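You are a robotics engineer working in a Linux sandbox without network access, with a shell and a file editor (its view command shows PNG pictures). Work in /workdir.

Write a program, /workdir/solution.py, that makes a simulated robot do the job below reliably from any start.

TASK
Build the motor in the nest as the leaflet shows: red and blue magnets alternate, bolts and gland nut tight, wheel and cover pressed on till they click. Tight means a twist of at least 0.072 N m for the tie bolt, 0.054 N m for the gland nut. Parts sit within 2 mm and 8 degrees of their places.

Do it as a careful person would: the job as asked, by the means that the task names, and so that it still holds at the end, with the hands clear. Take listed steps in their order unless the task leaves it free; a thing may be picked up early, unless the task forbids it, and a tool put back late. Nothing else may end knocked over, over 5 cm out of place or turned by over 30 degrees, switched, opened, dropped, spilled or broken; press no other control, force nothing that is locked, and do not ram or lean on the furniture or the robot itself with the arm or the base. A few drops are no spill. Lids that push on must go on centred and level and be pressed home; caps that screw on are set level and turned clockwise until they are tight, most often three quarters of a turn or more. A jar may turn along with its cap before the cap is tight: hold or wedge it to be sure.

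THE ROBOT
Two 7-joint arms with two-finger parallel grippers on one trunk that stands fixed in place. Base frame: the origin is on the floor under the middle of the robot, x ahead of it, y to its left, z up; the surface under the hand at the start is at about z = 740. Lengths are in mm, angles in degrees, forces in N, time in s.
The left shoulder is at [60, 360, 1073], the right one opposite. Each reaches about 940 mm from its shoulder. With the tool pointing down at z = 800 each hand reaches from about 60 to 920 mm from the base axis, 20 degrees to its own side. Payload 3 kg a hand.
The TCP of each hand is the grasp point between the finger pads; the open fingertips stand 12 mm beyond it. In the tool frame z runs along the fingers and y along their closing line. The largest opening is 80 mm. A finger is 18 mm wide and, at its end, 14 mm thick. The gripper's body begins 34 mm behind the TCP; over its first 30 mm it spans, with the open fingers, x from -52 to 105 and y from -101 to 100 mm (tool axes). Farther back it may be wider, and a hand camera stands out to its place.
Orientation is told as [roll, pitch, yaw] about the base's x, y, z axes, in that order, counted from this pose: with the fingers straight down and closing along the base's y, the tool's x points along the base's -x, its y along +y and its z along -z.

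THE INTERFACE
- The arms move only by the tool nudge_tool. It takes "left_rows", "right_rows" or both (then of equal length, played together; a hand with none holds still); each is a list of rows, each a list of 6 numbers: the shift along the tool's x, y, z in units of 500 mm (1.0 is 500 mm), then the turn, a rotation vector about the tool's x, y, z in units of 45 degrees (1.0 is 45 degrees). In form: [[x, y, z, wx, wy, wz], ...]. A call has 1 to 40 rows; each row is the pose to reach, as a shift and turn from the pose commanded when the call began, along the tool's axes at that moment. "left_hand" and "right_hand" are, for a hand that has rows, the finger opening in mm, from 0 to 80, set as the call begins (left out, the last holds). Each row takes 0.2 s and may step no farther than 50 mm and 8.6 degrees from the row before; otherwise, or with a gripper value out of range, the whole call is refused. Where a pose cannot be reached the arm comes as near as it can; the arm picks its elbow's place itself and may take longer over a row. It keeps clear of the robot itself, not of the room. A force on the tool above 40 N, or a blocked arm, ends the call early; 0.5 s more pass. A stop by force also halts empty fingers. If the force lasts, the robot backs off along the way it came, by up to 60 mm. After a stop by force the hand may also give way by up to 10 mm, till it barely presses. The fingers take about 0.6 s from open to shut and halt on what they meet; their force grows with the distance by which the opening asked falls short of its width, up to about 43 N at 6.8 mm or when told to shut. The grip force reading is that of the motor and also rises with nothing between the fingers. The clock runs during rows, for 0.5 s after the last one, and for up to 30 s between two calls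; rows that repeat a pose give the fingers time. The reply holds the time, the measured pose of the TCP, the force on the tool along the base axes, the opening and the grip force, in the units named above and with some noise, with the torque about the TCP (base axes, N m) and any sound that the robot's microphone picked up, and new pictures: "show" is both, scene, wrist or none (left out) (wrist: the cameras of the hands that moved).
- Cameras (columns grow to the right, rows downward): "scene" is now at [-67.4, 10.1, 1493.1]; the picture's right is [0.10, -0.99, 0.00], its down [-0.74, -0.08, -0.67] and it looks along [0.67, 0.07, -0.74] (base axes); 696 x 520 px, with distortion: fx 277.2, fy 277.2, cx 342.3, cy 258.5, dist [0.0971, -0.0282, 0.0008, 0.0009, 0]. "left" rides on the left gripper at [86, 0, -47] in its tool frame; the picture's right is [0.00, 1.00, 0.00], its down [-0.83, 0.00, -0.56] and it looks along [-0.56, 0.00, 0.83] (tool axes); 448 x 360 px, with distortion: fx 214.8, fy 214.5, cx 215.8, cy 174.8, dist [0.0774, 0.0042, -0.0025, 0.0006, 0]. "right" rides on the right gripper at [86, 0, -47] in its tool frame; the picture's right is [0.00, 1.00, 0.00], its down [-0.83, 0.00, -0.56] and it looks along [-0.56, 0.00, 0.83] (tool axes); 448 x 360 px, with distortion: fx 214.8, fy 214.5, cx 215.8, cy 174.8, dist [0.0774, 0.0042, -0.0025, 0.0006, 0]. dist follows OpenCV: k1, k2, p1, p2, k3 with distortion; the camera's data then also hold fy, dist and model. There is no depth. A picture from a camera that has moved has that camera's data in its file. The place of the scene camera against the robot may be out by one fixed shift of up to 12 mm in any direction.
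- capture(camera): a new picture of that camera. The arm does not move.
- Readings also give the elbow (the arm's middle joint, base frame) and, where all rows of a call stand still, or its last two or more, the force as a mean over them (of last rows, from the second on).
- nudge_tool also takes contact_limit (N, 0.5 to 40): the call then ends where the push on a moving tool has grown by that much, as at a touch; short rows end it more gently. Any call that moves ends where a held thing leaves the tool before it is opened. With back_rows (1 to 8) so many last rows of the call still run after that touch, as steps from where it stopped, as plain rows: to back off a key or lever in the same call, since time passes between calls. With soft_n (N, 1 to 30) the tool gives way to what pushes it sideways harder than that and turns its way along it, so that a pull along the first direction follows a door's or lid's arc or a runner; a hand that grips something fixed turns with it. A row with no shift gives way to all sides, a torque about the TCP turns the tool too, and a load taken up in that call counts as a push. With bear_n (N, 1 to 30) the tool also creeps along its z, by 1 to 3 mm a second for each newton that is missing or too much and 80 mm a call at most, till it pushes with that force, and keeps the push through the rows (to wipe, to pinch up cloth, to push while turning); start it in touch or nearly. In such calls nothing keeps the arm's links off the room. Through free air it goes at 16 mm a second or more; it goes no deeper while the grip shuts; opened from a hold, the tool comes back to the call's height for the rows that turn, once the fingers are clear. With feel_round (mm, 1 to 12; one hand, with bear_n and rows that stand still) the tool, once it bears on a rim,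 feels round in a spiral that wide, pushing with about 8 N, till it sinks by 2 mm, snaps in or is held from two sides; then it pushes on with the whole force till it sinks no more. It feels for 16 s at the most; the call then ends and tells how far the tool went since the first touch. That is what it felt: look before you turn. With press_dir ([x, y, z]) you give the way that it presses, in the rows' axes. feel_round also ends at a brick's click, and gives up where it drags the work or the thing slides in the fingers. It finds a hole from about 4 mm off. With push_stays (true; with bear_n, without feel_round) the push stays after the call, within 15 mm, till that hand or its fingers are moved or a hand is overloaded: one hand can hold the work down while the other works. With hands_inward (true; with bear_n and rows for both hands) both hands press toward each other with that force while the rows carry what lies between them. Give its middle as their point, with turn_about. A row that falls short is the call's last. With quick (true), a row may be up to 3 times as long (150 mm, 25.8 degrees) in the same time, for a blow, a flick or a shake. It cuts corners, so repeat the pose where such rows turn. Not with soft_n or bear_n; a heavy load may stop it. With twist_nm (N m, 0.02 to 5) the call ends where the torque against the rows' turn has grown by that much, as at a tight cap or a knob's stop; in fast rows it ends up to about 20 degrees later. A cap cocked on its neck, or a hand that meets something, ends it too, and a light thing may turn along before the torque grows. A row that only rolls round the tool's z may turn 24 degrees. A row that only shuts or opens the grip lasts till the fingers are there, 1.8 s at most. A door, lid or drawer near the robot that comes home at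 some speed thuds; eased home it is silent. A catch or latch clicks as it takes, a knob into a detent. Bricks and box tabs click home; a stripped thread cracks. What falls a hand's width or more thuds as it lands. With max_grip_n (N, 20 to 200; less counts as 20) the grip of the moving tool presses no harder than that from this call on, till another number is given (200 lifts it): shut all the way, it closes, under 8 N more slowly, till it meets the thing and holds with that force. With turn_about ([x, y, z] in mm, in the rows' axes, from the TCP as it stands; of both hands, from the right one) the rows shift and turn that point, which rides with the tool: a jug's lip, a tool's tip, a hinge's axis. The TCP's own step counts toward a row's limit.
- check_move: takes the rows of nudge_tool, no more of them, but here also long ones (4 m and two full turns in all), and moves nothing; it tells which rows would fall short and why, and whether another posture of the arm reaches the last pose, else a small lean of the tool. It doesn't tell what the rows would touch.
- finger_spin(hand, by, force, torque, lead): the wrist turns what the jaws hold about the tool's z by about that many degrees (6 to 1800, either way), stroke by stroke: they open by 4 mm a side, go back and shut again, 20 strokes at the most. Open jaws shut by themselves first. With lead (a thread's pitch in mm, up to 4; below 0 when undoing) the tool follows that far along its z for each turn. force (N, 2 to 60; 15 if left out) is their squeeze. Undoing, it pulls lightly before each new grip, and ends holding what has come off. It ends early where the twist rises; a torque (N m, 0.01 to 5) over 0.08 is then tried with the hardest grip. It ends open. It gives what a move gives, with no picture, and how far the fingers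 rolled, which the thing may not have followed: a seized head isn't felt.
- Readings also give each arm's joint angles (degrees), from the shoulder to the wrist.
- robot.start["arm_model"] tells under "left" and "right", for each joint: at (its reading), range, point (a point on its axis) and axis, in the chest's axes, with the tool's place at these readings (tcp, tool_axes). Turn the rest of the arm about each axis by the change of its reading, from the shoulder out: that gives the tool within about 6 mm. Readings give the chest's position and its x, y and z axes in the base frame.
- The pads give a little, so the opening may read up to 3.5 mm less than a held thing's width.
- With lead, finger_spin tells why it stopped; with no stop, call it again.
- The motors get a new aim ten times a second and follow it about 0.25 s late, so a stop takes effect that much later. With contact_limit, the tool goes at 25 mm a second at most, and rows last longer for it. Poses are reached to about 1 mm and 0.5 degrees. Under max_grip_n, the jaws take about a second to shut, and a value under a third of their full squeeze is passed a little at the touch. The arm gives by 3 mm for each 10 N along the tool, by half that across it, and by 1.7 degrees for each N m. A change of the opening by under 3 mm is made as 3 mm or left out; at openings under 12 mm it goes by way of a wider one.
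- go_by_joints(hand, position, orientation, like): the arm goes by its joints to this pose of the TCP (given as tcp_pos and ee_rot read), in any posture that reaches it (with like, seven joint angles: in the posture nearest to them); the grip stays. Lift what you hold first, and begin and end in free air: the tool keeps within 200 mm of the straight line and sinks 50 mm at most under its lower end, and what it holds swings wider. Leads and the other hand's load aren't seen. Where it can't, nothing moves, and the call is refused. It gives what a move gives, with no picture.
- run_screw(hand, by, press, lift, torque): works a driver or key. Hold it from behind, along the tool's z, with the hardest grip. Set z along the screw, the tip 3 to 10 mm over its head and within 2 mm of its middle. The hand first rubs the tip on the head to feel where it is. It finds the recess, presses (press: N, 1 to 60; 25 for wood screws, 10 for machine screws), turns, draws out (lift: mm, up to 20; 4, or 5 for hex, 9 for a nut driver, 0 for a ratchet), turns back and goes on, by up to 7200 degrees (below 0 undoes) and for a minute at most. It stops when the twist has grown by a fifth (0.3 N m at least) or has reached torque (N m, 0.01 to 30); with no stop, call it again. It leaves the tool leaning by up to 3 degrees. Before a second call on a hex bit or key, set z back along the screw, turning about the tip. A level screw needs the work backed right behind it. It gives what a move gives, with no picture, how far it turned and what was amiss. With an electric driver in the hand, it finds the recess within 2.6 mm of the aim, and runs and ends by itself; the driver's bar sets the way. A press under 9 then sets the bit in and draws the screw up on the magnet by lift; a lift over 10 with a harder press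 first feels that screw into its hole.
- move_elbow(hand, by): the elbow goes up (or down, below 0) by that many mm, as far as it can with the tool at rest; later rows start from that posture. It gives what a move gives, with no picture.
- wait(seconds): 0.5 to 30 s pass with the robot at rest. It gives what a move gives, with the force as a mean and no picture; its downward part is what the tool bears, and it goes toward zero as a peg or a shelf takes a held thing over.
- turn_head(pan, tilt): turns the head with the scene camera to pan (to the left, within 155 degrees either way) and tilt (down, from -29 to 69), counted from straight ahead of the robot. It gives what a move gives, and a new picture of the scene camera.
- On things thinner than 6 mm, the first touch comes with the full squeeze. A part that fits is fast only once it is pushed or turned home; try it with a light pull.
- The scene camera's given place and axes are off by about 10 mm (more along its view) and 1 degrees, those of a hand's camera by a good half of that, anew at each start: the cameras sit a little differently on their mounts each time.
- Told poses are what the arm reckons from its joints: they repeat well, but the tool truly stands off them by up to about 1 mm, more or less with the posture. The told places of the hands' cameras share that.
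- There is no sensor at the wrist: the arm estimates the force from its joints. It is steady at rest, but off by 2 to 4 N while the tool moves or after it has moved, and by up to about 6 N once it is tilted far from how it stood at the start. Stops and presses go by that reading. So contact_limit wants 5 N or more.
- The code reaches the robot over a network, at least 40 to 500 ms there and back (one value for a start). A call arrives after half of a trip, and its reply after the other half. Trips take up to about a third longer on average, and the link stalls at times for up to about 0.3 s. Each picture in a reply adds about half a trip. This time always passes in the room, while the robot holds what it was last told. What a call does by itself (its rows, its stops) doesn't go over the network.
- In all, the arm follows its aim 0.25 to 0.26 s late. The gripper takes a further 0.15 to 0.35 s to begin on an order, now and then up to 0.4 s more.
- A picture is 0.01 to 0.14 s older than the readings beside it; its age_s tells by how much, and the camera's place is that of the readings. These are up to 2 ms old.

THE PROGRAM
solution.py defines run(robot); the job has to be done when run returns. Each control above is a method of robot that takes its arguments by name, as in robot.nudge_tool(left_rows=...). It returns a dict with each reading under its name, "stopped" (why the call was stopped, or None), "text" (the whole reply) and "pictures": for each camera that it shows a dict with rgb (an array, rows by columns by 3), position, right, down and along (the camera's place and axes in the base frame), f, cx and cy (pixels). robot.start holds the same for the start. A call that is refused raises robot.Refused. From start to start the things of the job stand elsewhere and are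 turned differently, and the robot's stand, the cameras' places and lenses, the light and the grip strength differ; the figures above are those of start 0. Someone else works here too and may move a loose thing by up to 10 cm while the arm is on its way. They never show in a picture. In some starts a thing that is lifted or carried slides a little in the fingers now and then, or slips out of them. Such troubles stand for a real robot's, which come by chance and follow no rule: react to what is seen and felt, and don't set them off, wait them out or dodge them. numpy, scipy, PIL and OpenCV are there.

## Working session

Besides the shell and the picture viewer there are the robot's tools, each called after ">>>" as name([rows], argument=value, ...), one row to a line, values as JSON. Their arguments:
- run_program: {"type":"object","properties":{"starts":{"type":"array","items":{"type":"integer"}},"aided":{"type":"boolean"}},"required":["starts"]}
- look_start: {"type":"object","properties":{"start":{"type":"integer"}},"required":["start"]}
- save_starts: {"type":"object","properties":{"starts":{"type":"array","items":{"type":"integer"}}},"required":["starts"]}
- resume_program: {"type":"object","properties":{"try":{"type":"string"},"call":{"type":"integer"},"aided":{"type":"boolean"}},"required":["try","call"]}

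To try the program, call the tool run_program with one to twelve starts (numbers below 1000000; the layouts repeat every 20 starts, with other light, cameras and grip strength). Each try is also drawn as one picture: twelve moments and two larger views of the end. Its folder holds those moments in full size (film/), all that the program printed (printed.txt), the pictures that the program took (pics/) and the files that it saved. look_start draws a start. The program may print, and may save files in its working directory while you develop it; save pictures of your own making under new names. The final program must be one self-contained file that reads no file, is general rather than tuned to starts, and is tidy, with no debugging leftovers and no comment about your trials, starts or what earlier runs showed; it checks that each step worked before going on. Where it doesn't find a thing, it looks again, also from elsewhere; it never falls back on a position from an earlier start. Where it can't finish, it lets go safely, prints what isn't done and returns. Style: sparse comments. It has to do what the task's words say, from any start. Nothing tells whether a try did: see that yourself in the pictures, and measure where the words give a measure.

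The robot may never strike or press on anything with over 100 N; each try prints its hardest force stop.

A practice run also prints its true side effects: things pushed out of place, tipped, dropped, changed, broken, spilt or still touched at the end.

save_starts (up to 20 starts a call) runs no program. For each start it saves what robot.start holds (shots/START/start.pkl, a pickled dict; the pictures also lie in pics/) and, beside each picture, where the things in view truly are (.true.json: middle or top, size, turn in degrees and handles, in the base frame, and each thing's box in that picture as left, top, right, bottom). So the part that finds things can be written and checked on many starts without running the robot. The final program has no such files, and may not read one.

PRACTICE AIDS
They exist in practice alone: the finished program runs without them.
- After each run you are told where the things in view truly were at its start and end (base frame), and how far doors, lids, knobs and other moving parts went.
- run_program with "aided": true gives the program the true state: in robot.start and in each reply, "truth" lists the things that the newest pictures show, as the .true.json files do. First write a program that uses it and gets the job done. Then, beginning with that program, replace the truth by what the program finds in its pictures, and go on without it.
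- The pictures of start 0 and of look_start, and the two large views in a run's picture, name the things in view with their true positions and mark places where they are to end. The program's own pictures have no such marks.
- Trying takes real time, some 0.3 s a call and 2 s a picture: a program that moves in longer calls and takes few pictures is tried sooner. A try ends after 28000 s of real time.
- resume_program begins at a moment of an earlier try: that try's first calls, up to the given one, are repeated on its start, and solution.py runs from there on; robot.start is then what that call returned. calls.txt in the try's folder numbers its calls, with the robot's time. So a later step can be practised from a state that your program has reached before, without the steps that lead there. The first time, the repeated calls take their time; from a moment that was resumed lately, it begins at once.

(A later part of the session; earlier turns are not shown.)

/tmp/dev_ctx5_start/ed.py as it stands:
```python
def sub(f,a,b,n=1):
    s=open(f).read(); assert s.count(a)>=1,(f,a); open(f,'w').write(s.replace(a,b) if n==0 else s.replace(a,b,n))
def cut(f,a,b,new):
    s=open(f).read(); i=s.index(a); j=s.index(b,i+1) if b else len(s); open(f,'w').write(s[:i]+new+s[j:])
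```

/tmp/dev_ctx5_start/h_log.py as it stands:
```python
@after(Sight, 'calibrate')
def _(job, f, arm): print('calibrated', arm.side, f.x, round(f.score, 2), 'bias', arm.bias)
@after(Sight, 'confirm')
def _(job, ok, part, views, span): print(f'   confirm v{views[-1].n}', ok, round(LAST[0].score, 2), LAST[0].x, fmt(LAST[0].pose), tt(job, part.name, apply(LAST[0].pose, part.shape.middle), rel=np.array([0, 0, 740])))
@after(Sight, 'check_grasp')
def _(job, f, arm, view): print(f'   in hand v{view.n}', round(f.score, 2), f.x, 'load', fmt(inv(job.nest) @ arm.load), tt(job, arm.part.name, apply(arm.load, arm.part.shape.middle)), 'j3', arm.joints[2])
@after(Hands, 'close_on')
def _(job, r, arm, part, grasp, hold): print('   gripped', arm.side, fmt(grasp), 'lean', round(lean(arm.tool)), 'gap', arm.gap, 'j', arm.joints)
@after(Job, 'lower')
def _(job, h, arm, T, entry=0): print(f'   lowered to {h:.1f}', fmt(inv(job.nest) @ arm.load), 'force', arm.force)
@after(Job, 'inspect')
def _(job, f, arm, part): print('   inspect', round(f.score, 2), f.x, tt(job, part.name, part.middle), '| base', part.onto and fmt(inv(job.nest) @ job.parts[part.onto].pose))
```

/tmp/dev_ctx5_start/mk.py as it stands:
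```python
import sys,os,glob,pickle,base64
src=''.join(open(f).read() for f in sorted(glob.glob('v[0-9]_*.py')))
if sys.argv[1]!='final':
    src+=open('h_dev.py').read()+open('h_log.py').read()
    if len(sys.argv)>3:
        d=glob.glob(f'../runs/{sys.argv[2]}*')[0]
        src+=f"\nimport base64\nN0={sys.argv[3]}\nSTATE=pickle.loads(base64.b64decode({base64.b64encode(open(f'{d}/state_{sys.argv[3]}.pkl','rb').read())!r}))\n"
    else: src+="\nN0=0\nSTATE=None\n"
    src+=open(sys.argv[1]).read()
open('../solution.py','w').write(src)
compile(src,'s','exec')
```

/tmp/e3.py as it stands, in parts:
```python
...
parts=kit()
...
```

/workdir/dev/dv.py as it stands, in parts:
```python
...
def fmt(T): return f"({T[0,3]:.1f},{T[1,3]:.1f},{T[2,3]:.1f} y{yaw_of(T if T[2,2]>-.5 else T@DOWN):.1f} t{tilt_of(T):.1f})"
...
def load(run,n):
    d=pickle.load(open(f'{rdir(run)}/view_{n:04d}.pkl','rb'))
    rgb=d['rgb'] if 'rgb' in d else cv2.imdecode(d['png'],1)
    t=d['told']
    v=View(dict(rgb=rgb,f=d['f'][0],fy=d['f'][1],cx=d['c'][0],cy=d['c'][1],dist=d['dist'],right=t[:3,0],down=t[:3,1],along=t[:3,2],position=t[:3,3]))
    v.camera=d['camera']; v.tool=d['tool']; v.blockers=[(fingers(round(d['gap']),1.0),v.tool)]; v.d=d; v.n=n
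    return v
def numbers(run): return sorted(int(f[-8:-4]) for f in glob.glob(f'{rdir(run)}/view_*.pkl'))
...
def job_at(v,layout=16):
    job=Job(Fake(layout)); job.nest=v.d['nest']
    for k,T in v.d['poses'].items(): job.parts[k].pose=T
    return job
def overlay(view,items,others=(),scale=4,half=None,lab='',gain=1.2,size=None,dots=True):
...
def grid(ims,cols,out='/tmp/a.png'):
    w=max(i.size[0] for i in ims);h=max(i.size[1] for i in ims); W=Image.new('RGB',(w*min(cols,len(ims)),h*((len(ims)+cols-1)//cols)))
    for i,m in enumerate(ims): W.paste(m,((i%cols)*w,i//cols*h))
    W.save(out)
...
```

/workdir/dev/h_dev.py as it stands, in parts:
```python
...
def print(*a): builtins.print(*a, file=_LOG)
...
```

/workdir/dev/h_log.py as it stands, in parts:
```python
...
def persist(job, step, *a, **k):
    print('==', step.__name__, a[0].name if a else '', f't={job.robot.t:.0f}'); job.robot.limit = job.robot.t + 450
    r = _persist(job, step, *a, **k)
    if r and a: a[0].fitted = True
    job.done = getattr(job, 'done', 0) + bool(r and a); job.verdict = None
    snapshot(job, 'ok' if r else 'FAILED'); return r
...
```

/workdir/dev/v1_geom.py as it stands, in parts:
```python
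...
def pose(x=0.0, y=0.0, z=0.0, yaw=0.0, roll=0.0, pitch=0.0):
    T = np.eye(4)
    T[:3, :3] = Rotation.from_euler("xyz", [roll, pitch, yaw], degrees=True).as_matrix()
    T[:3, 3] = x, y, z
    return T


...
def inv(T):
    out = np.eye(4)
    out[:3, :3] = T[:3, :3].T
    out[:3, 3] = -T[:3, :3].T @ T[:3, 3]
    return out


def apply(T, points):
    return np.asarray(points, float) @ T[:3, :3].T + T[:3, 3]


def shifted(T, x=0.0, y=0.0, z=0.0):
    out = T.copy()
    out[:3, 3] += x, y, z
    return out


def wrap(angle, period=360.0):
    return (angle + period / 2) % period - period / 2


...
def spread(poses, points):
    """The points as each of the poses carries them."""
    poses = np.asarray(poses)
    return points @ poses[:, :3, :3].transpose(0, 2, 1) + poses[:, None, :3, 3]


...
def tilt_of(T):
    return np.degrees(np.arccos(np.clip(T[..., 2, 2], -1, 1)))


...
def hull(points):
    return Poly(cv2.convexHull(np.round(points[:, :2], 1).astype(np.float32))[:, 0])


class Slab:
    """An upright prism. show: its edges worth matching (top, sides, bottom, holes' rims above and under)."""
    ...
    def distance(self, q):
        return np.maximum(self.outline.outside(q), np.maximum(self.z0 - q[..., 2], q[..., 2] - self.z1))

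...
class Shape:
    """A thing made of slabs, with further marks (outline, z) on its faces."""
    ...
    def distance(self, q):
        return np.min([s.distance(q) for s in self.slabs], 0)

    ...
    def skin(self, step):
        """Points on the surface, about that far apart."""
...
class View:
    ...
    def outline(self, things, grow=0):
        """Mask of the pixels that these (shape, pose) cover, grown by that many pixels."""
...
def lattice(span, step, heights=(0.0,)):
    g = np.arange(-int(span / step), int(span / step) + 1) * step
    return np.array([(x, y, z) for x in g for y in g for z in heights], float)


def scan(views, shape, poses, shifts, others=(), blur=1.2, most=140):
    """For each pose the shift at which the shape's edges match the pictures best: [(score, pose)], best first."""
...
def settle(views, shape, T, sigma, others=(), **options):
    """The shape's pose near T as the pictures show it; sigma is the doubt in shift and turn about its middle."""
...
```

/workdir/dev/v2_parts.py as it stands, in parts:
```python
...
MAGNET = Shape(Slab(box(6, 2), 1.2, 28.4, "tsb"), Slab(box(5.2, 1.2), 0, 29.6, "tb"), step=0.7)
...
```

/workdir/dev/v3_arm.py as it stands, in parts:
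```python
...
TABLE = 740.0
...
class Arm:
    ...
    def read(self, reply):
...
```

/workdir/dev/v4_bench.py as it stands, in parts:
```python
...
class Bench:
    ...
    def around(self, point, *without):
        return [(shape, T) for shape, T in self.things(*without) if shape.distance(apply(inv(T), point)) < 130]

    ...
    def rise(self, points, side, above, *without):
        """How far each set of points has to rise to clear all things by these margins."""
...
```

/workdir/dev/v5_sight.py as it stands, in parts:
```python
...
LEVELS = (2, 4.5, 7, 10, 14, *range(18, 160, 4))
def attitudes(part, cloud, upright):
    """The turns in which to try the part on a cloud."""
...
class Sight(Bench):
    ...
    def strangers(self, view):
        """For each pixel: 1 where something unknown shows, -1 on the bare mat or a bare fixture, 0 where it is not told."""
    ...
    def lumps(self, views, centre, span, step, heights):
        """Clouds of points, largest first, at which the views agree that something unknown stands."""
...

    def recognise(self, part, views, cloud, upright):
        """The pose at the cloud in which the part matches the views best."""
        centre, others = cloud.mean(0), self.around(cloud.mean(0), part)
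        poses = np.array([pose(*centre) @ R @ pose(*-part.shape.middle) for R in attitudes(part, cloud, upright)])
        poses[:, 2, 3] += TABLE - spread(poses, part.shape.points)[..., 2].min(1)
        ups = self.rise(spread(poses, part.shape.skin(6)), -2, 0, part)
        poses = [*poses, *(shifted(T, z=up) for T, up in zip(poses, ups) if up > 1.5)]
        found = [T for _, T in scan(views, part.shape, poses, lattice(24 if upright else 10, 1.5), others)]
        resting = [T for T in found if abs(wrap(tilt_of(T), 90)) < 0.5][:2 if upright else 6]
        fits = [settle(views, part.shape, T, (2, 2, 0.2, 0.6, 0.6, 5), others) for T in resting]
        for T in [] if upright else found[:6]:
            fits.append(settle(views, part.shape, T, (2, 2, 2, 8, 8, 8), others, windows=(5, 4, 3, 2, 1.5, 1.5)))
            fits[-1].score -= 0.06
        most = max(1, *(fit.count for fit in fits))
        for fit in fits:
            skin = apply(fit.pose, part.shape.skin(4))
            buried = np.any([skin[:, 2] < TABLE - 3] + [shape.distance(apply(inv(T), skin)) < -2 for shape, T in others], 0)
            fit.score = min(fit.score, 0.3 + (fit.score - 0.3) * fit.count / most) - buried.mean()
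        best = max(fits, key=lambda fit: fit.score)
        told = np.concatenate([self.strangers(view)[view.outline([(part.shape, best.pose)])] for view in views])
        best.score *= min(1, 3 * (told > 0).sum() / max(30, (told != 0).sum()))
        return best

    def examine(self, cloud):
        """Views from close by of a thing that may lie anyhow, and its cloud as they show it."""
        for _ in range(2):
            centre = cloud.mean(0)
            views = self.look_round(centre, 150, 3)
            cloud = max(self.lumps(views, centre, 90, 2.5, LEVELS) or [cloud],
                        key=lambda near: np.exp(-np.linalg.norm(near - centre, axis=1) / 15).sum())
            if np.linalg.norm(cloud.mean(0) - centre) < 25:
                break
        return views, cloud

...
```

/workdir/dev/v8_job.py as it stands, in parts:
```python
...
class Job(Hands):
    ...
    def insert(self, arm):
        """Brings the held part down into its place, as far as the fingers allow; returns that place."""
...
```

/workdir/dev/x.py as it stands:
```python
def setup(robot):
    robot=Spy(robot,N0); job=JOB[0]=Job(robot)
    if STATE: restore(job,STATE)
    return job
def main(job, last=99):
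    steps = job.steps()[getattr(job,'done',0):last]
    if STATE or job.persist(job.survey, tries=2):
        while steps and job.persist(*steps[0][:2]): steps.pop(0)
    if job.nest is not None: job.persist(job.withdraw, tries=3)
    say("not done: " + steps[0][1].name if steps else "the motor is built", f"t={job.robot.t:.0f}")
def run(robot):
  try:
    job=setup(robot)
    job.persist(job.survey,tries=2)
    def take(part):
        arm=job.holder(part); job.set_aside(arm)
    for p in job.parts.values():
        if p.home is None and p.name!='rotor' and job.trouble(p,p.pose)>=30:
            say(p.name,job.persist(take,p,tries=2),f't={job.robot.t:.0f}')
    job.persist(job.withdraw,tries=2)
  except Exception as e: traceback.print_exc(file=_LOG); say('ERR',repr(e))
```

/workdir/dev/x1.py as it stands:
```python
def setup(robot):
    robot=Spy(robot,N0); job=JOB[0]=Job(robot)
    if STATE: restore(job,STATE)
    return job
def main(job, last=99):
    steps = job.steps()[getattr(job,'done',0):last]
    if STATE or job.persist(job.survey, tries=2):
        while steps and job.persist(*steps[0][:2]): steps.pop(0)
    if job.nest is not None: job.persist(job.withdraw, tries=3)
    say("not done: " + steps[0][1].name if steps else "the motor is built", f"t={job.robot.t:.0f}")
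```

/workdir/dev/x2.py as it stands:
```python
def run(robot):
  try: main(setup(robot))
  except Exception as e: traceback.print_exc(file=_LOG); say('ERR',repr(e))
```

```bash
cd /workdir/dev; cat > /tmp/r2.py <<'EOF'
exec(open('/workdir/dev/dv.py').read())
run='029_start269'
vs=[load(run,n) for n in numbers(run) if 174<=n<=181]; print([v.n for v in vs])
job=job_at(vs[-1],9); p=job.parts['magnet 4']; p.pose=None
print([(t['name'],np.array(t['centre'])-job.nest[:3,3].round(),t['foot_top_z'],t['yaw'],t['tilt']) for t in vs[-1].d['truth'] if 'magnet' in t['name']])
c=job.nest[:3,3]+(-55,-205,20)
close=vs[-3:]
cl=job.lumps(close,c,90,2.5,LEVELS); cloud=cl[0]; print(len(cloud), cloud.min(0)-job.nest[:3,3], cloud.max(0)-job.nest[:3,3])
part=p; views=close; self=job
centre, others = cloud.mean(0), self.around(cloud.mean(0), part)
poses = np.array([pose(*centre) @ R @ pose(*-part.shape.middle) for R in attitudes(part, cloud, False)])
poses[:, 2, 3] += TABLE - spread(poses, part.shape.points)[..., 2].min(1)
ups = self.rise(spread(poses, part.shape.skin(6)), -2, 0, part)
print(len(poses), np.round(ups[:32]))
poses = [*poses, *(shifted(T, z=up) for T, up in zip(poses, ups) if up > 1.5)]
found = scan(views, part.shape, poses, lattice(10, 1.5), others)
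for s,T in found[:12]: print(round(s,2), fmt(inv(job.nest)@T), apply(inv(job.nest)@T,MAGNET.middle))
ims=[overlay(v,[(MAGNET,found[0][1])],others,size=330,half=35,dots=False) for v in close]
for v in close:
    m=job.strangers(v); v2=load(run,v.n); v2.image=np.dstack([(m>0)*200,(m==0)*100,(m<0)*100]).astype(np.float32)
    ims.append(overlay(v2,[(MAGNET,found[0][1])],others,size=330,half=35))
grid(ims,3)
EOF
OMP_NUM_THREADS=1 python3 /tmp/r2.py
```

```text
[175, 176, 177, 178, 181]
[('blue magnet', array([12., -1., 74.]), [799.0, 828.0], -3.0, 0), ('red magnet', array([  0., -12.,  74.]), [799.0, 828.0], -92.0, 0), ('blue magnet', array([ -60., -205.,   22.]), [756.0, 768.0], -80.0, 90)]
204 [ -77.5 -210.    10. ] [ -45. -200.   42.]
100 [16. 16. 16. 16. 16. 16. 16. 16. 16. 16. 16. 16. 16. 16. 16. 16. 16. 16. 16. 16. 16. 16. 16. 16. 16. 16. 16. 16. 16. 16. 14. 14.]
0.74 (-68.3,-199.3,6.0 y-73.5 t90.0) [ -64.07 -213.52    6.  ]
0.72 (-68.1,-200.5,6.0 y-61.5 t90.0) [ -61.07 -213.53    6.  ]
0.64 (-52.1,-203.0,0.0 y10.0 t0.0) [ -52.07 -203.03   14.8 ]
0.62 (-63.8,-199.3,2.0 y16.5 t90.0) [ -59.57 -213.53    2.  ]
0.6 (-52.1,-203.0,0.0 y-0.0 t0.0) [ -52.07 -203.03   14.8 ]
0.56 (-65.1,-199.0,2.0 y28.5 t90.0) [ -58.07 -212.03    2.  ]
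0.56 (-52.1,-203.0,0.0 y20.0 t0.0) [ -52.07 -203.03   14.8 ]
0.53 (-48.6,-183.1,6.0 y-109.5 t90.0) [ -53.56 -197.03    6.  ]
0.53 (-45.0,-201.8,22.0 y-169.5 t90.0) [ -59.57 -204.53   22.  ]
0.5 (-73.7,-207.2,19.1 y10.5 t77.0) [ -59.57 -204.53   22.46]
0.5 (-56.3,-206.0,2.2 y180.0 t25.0) [ -62.57 -206.02   15.61]
0.5 (-45.4,-201.9,25.8 y-169.5 t103.0) [ -59.57 -204.53   22.46]
```

View /tmp/a.png

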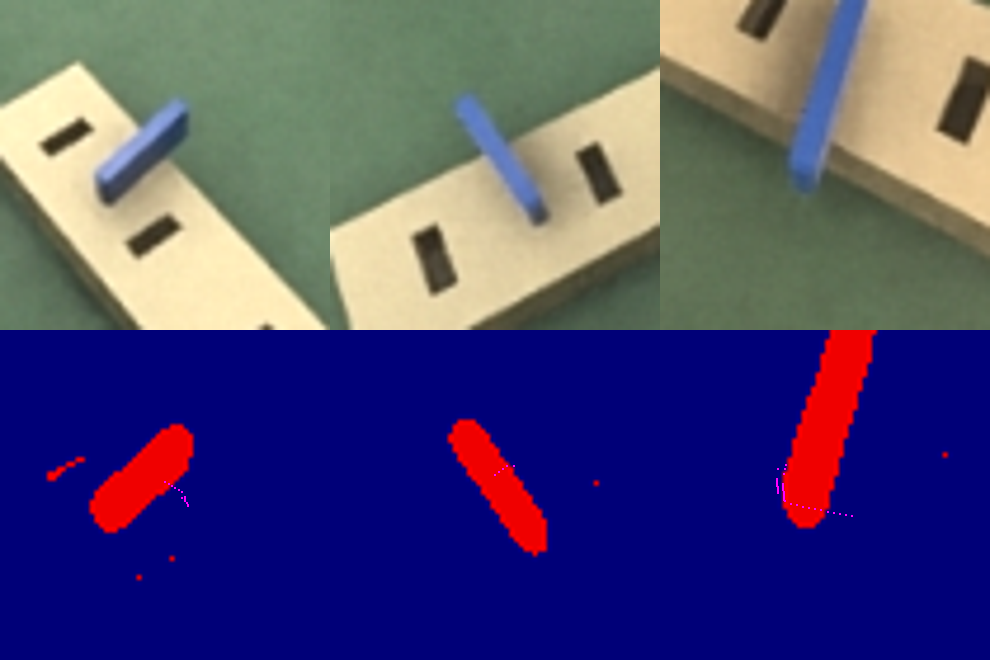

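```bash
cd /workdir/dev; cat > /tmp/e.py <<'EOF'
import sys; sys.path.insert(0,'/workdir/dev')
from ed import *
cut('v5_sight.py','    def recognise(self','    def examine(self','''    def recognise(self, part, views, cloud, upright):
        """The pose at the cloud in which the part matches the views best."""
        centre, others = cloud.mean(0), self.around(cloud.mean(0), part)
        masks = [self.strangers(view) for view in views]
        blobs = [view.outline([(Shape(Slab(hull(cloud), cloud[:, 2].min(), cloud[:, 2].max())), np.eye(4))], 3) & (mask > 0)
                 for view, mask in zip(views, masks)]

        def worth(score, T):
            skin = apply(T, part.shape.skin(4))
            buried = np.any([skin[:, 2] < TABLE - 3] + [shape.distance(apply(inv(T), skin)) < -2 for shape, T in others], 0)
            shown = np.concatenate([view.outline([(part.shape, T)], 2)[blob] for view, blob in zip(views, blobs)])
            return score * (1 if upright else min(1, 0.2 + shown.sum() / max(1, len(shown)))) - buried.mean()

        poses = np.array([pose(*centre) @ R @ pose(*-part.shape.middle) for R in attitudes(part, cloud, upright)])
        poses[:, 2, 3] += TABLE - spread(poses, part.shape.points)[..., 2].min(1)
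        ups = self.rise(spread(poses, part.shape.skin(6)), -2, 0, part)
        poses = [*poses, *(shifted(T, z=up) for T, up in zip(poses, ups) if up > 1.5)]
        found = scan(views, part.shape, poses, lattice(24 if upright else 10, 1.5), others)
        found = [T for _, T in sorted(found[:200], key=lambda pair: -worth(*pair))]
        resting = [T for T in found if abs(wrap(tilt_of(T), 90)) < 0.5][:2 if upright else 6]
        fits = [settle(views, part.shape, T, (2, 2, 0.2, 0.6, 0.6, 5), others) for T in resting]
        for T in [] if upright else found[:6]:
            fits.append(settle(views, part.shape, T, (2, 2, 2, 8, 8, 8), others, windows=(5, 4, 3, 2, 1.5, 1.5)))
            fits[-1].score -= 0.06
        most = max(1, *(fit.count for fit in fits))
        for fit in fits:
            fit.score = worth(min(fit.score, 0.3 + (fit.score - 0.3) * fit.count / most), fit.pose)
        best = max(fits, key=lambda fit: fit.score)
        told = np.concatenate([mask[view.outline([(part.shape, best.pose)])] for view, mask in zip(views, masks)])
        best.score *= min(1, 3 * (told > 0).sum() / max(30, (told != 0).sum()))
        return best

''')
EOF
python3 /tmp/e.py; OMP_NUM_THREADS=1 python3 /tmp/r1.py; sed -n 308,325p v1_geom.py; grep -H "recognise v" ../runs/0[23]*/log.txt | sed 's/.*runs.//' | cut -c1-170
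```

```text
[175, 176, 177, 178, 181]
[(204, array([ -61., -205.,   26.]))] 0.18602728843688965
0.7410815389688689 402 (-45.1,-201.9,22.1 y-170.0 t90.0) [ -59.72 -204.45   22.12] 2.30271315574646
        return ((uv >= border) & (uv <= self.size - 1 - border)).all(-1)

    def outline(self, things, grow=0):
        """Mask of the pixels that these (shape, pose) cover, grown by that many pixels."""
        mask = np.zeros(self.rgb.shape[:2], np.uint8)
        for shape, T in things:
            for slab in shape.slabs:
                q = apply(inv(self.camera) @ T, np.vstack([slab.points, (slab.points + np.roll(slab.points, 1, 0)) / 2]))
                if (q[:, 2] > 5).sum() > 2:
                    uv = np.round(8 * self.pixels(q[q[:, 2] > 5])).astype(np.int32)
                    cv2.fillConvexPoly(mask, cv2.convexHull(uv), 1, shift=3)
        brush = np.ones((2 * abs(grow) + 1,) * 2, np.uint8)
        return (cv2.dilate if grow > 0 else cv2.erode)(mask, brush) > 0

    def field(self, blur):
        """Edge strength by direction, as a vector at twice the edge's angle, of length below 1."""
        if blur not in self._fields:
            soft = cv2.GaussianBlur(self.image, (0, 0), blur)
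026_start226/log.txt:   recognise v115 15 0.19 (-53.9,13.5,100.9 y-92.4 t155.3) 
026_start226/log.txt:   recognise v121 10 0.21 (-46.4,12.3,27.2 y-55.0 t58.4) 
026_start226/log.txt:   recognise v126 3 0.12 (307.3,-187.6,279.9 y-62.6 t155.4) 
026_start226/log.txt:   recognise v240 21 0.17 (-21.5,4.8,70.4 y174.5 t89.9) 
026_start226/log.txt:   recognise v246 14 0.21 (-45.6,12.4,27.7 y-54.9 t58.3) 
026_start226/log.txt:   recognise v251 4 0.12 (305.2,-217.1,262.4 y46.4 t90.0) 
027_start225/log.txt:   recognise v125 1783 0.14 (-159.8,-59.5,6.1 y59.1 t54.6) 
027_start225/log.txt:   recognise v130 1 0.17 (-153.4,-30.6,5.3 y30.1 t56.8) 
027_start225/log.txt:   recognise v152 566 0.46 (-164.8,-149.2,15.6 y130.3 t89.3) TRUE[-206, -102, 17] z-6..39 y40 t90
027_start225/log.txt:   recognise v156 20 0.24 (-53.7,-57.9,16.4 y90.1 t90.0) 
027_start225/log.txt:   recognise v162 8 0.16 (-42.5,-28.9,68.2 y29.5 t122.9) 
027_start225/log.txt:   recognise v166 1 0.26 (-106.4,-15.6,61.0 y-0.6 t89.9) 
028_start240/log.txt:   recognise v126 469 0.71 (-115.4,122.0,5.8 y57.9 t96.9) TRUE[-102, 114, 2] z0..4 y-119 t90
028_start240/log.txt:   recognise v193 463 0.68 (32.2,-158.5,6.5 y48.6 t99.8) TRUE[45, -168, 2] z0..4 y-41 t90
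028_start240/log.txt:   recognise v212 485 0.74 (29.3,-160.5,2.0 y52.6 t89.9) TRUE[43, -170, 2] z0..4 y147 t90
028_start241/log.txt:   recognise v190 2 0.62 (-46.9,-7.6,6.0 y69.7 t90.0) TRUE[0, 13, 74] z59..88 y-87 t0
028_start241/log.txt:   recognise v218 9 0.59 (-42.9,18.0,12.0 y-90.3 t90.0) 
028_start241/log.txt:   recognise v259 6 0.62 (-44.1,-12.7,4.4 y82.7 t55.3) 
028_start242/log.txt:   recognise v166 415 0.72 (-182.4,-6.7,2.1 y119.3 t90.0) TRUE[-169, 1, 2] z0..4 y32 t90
028_start242/log.txt:   recognise v210 221 0.75 (28.8,-108.9,6.3 y-90.9 t90.1) TRUE[29, -124, 6] z0..12 y-1 t90
028_start242/log.txt:   recognise v229 359 0.73 (19.7,-148.5,4.4 y-156.4 t89.8) TRUE[18, -133, 2] z0..4 y-173 t90
028_start242/log.txt:   recognise v245 356 0.74 (19.3,-148.7,4.2 y-156.5 t90.2) TRUE[17, -134, 2] z0..4 y-135 t90
028_start243/log.txt:   recognise v154 457 0.73 (-69.8,199.6,4.0 y21.8 t92.7) TRUE[-64, 187, 2] z0..4 y24 t90
028_start243/log.txt:   recognise v188 344 0.9 (-142.2,-28.5,2.2 y-143.3 t90.0) TRUE[-151, -16, 2] z0..4 y26 t90
028_start243/log.txt:   recognise v227 347 0.89 (-140.3,-36.0,2.3 y-149.7 t90.0) TRUE[-148, -23, 2] z0..4 y-60 t90
028_start244/log.txt:   recognise v125 371 0.74 (-149.8,-114.7,4.4 y176.8 t91.5) TRUE[-150, -100, 2] z0..4 y159 t90
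028_start244/log.txt:   recognise v188 409 0.79 (-18.9,90.8,4.5 y18.5 t91.3) TRUE[-17, 78, 2] z0..4 y-112 t90
028_start244/log.txt:   recognise v214 440 0.77 (-27.3,67.2,4.6 y-171.3 t91.9) TRUE[-30, 82, 2] z0..4 y8 t90
028_start245/log.txt:   recognise v133 385 0.75 (-139.1,26.0,5.3 y7.1 t91.3) TRUE[-139, 11, 2] z0..4 y-90 t90
028_start245/log.txt:   recognise v148 403 0.69 (-114.2,91.6,5.3 y2.4 t90.9) TRUE[-115, 77, 2] z0..4 y28 t90
028_start246/log.txt:   recognise v121 442 0.7 (-132.9,-68.5,5.3 y-32.7 t96.2) TRUE[-140, -82, 2] z0..4 y-120 t90
028_start246/log.txt:   recognise v169 259 0.72 (150.9,59.3,6.0 y-165.9 t90.0) TRUE[136, 55, 6] z0..12 y104 t90
028_start246/log.txt:   recognise v214 454 0.71 (-129.1,-112.4,6.2 y149.2 t95.4) TRUE[-120, -100, 2] z0..4 y126 t90
028_start246/log.txt:   recognise v224 429 0.72 (-97.6,-34.8,2.1 y-32.7 t90.1) TRUE[-105, -48, 2] z0..4 y-156 t90
028_start248/log.txt:   recognise v120 414 0.81 (-121.0,-93.6,4.8 y-28.8 t94.3) TRUE[-127, -107, 2] z0..4 y151 t90
028_start248/log.txt:   recognise v176 255 0.76 (-96.1,16.9,6.1 y-169.7 t90.0) TRUE[-110, 14, 6] z0..12 y100 t90
028_start249/log.txt:   recognise v134 384 0.73 (21.6,120.4,4.9 y153.9 t91.7) TRUE[30, 133, 2] z0..4 y147 t90
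028_start249/log.txt:   recognise v153 399 0.74 (38.2,157.2,4.9 y-41.8 t91.0) TRUE[30, 145, 2] z0..4 y171 t90
028_start249/log.txt:   recognise v169 400 0.75 (38.4,157.1,4.3 y-42.6 t91.3) TRUE[30, 145, 2] z0..4 y171 t90
028_start249/log.txt:   recognise v186 401 0.76 (38.0,165.9,4.8 y-43.2 t91.4) TRUE[30, 153, 2] z0..4 y30 t90
028_start36/log.txt:   recognise v133 393 0.77 (0.2,56.8,10.5 y175.9 t102.3) TRUE[0, 72, 5] z0..11 y-90 t75
028_start36/log.txt:   recognise v155 379 0.82 (-8.0,90.9,4.0 y1.9 t91.0) TRUE[-8, 78, 2] z0..4 y90 t90
029_start260/log.txt:   recognise v341 602 0.53 (-29.3,-435.5,10.2 y179.9 t179.9) TRUE[-29, -435, 5] z0..10 y11 t0
029_start261/log.txt:   recognise v335 970 0.73 (57.4,-245.8,10.1 y179.9 t179.9) TRUE[58, -246, 5] z0..10 y53 t0
029_start261/log.txt:   recognise v357 1007 0.73 (57.2,-245.1,10.0 y180.0 t180.0) TRUE[57, -245, 5] z0..10 y52 t0
029_start261/log.txt:   recognise v378 1019 0.76 (58.1,-242.1,10.0 y-180.0 t180.0) TRUE[58, -242, 5] z0..10 y43 t0
029_start261/log.txt:   recognise v399 951 0.76 (55.8,-242.3,10.1 y179.9 t180.0) TRUE[56, -242, 5] z0..10 y47 t0
029_start263/log.txt:   recognise v339 652 0.76 (146.3,-208.5,-0.1 y-0.0 t0.0) TRUE[147, -209, 8] z0..16 y124 t0
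029_start263/log.txt:   recognise v355 647 0.76 (149.1,-189.1,-0.0 y-0.1 t0.2) TRUE[149, -189, 8] z0..16 y124 t0
029_start264/log.txt:   recognise v262 41 0.24 (9.3,29.5,65.5 y29.2 t156.3) TRUE[22, 32, 80] z45..116 y-47 t10
029_start264/log.txt:   recognise v271 8 0.93 (23.1,34.7,70.0 y180.0 t179.9) TRUE[22, 32, 80] z45..116 y-47 t10
029_start266/log.txt:   recognise v344 777 0.63 (44.6,-308.1,2.2 y0.0 t4.4) TRUE[46, -309, 5] z0..10 y-138 t0
029_start266/log.txt:   recognise v361 784 0.52 (45.8,-308.5,0.0 y-0.0 t0.0) TRUE[46, -309, 5] z0..10 y-138 t0
029_start266/log.txt:   recognise v380 763 0.63 (45.4,-308.5,0.1 y-0.0 t0.1) TRUE[46, -309, 5] z0..10 y-138 t0
029_start266/log.txt:   recognise v399 783 0.59 (44.9,-308.2,0.1 y-0.0 t0.0) TRUE[45, -309, 5] z0..10 y-138 t0
029_start266/log.txt:   recognise v418 798 0.6 (43.9,-307.3,3.1 y-59.9 t7.3) TRUE[45, -309, 5] z0..10 y-138 t0
029_start267/log.txt:   recognise v179 7460 0.76 (-119.1,70.1,0.2 y34.3 t0.2) TRUE[-120, 68, 26] z0..52 y-11 t0
029_start269/log.txt:   recognise v181 207 0.7 (-51.7,-200.5,-0.7 y9.8 t5.3) TRUE[-60, -205, 22] z16..28 y-80 t90
032_start286/log.txt:   recognise v136 592 0.75 (-122.9,-179.3,0.3 y0.0 t0.1) TRUE[-123, -179, 5] z0..10 y-105 t0
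```

```bash
cd /workdir/dev; sed -i 's/job.robot.t + 450/job.robot.t + 700/' h_log.py; cat x1.py x2.py > x.py; python3 mk.py x.py
```

```text
(no output)
```

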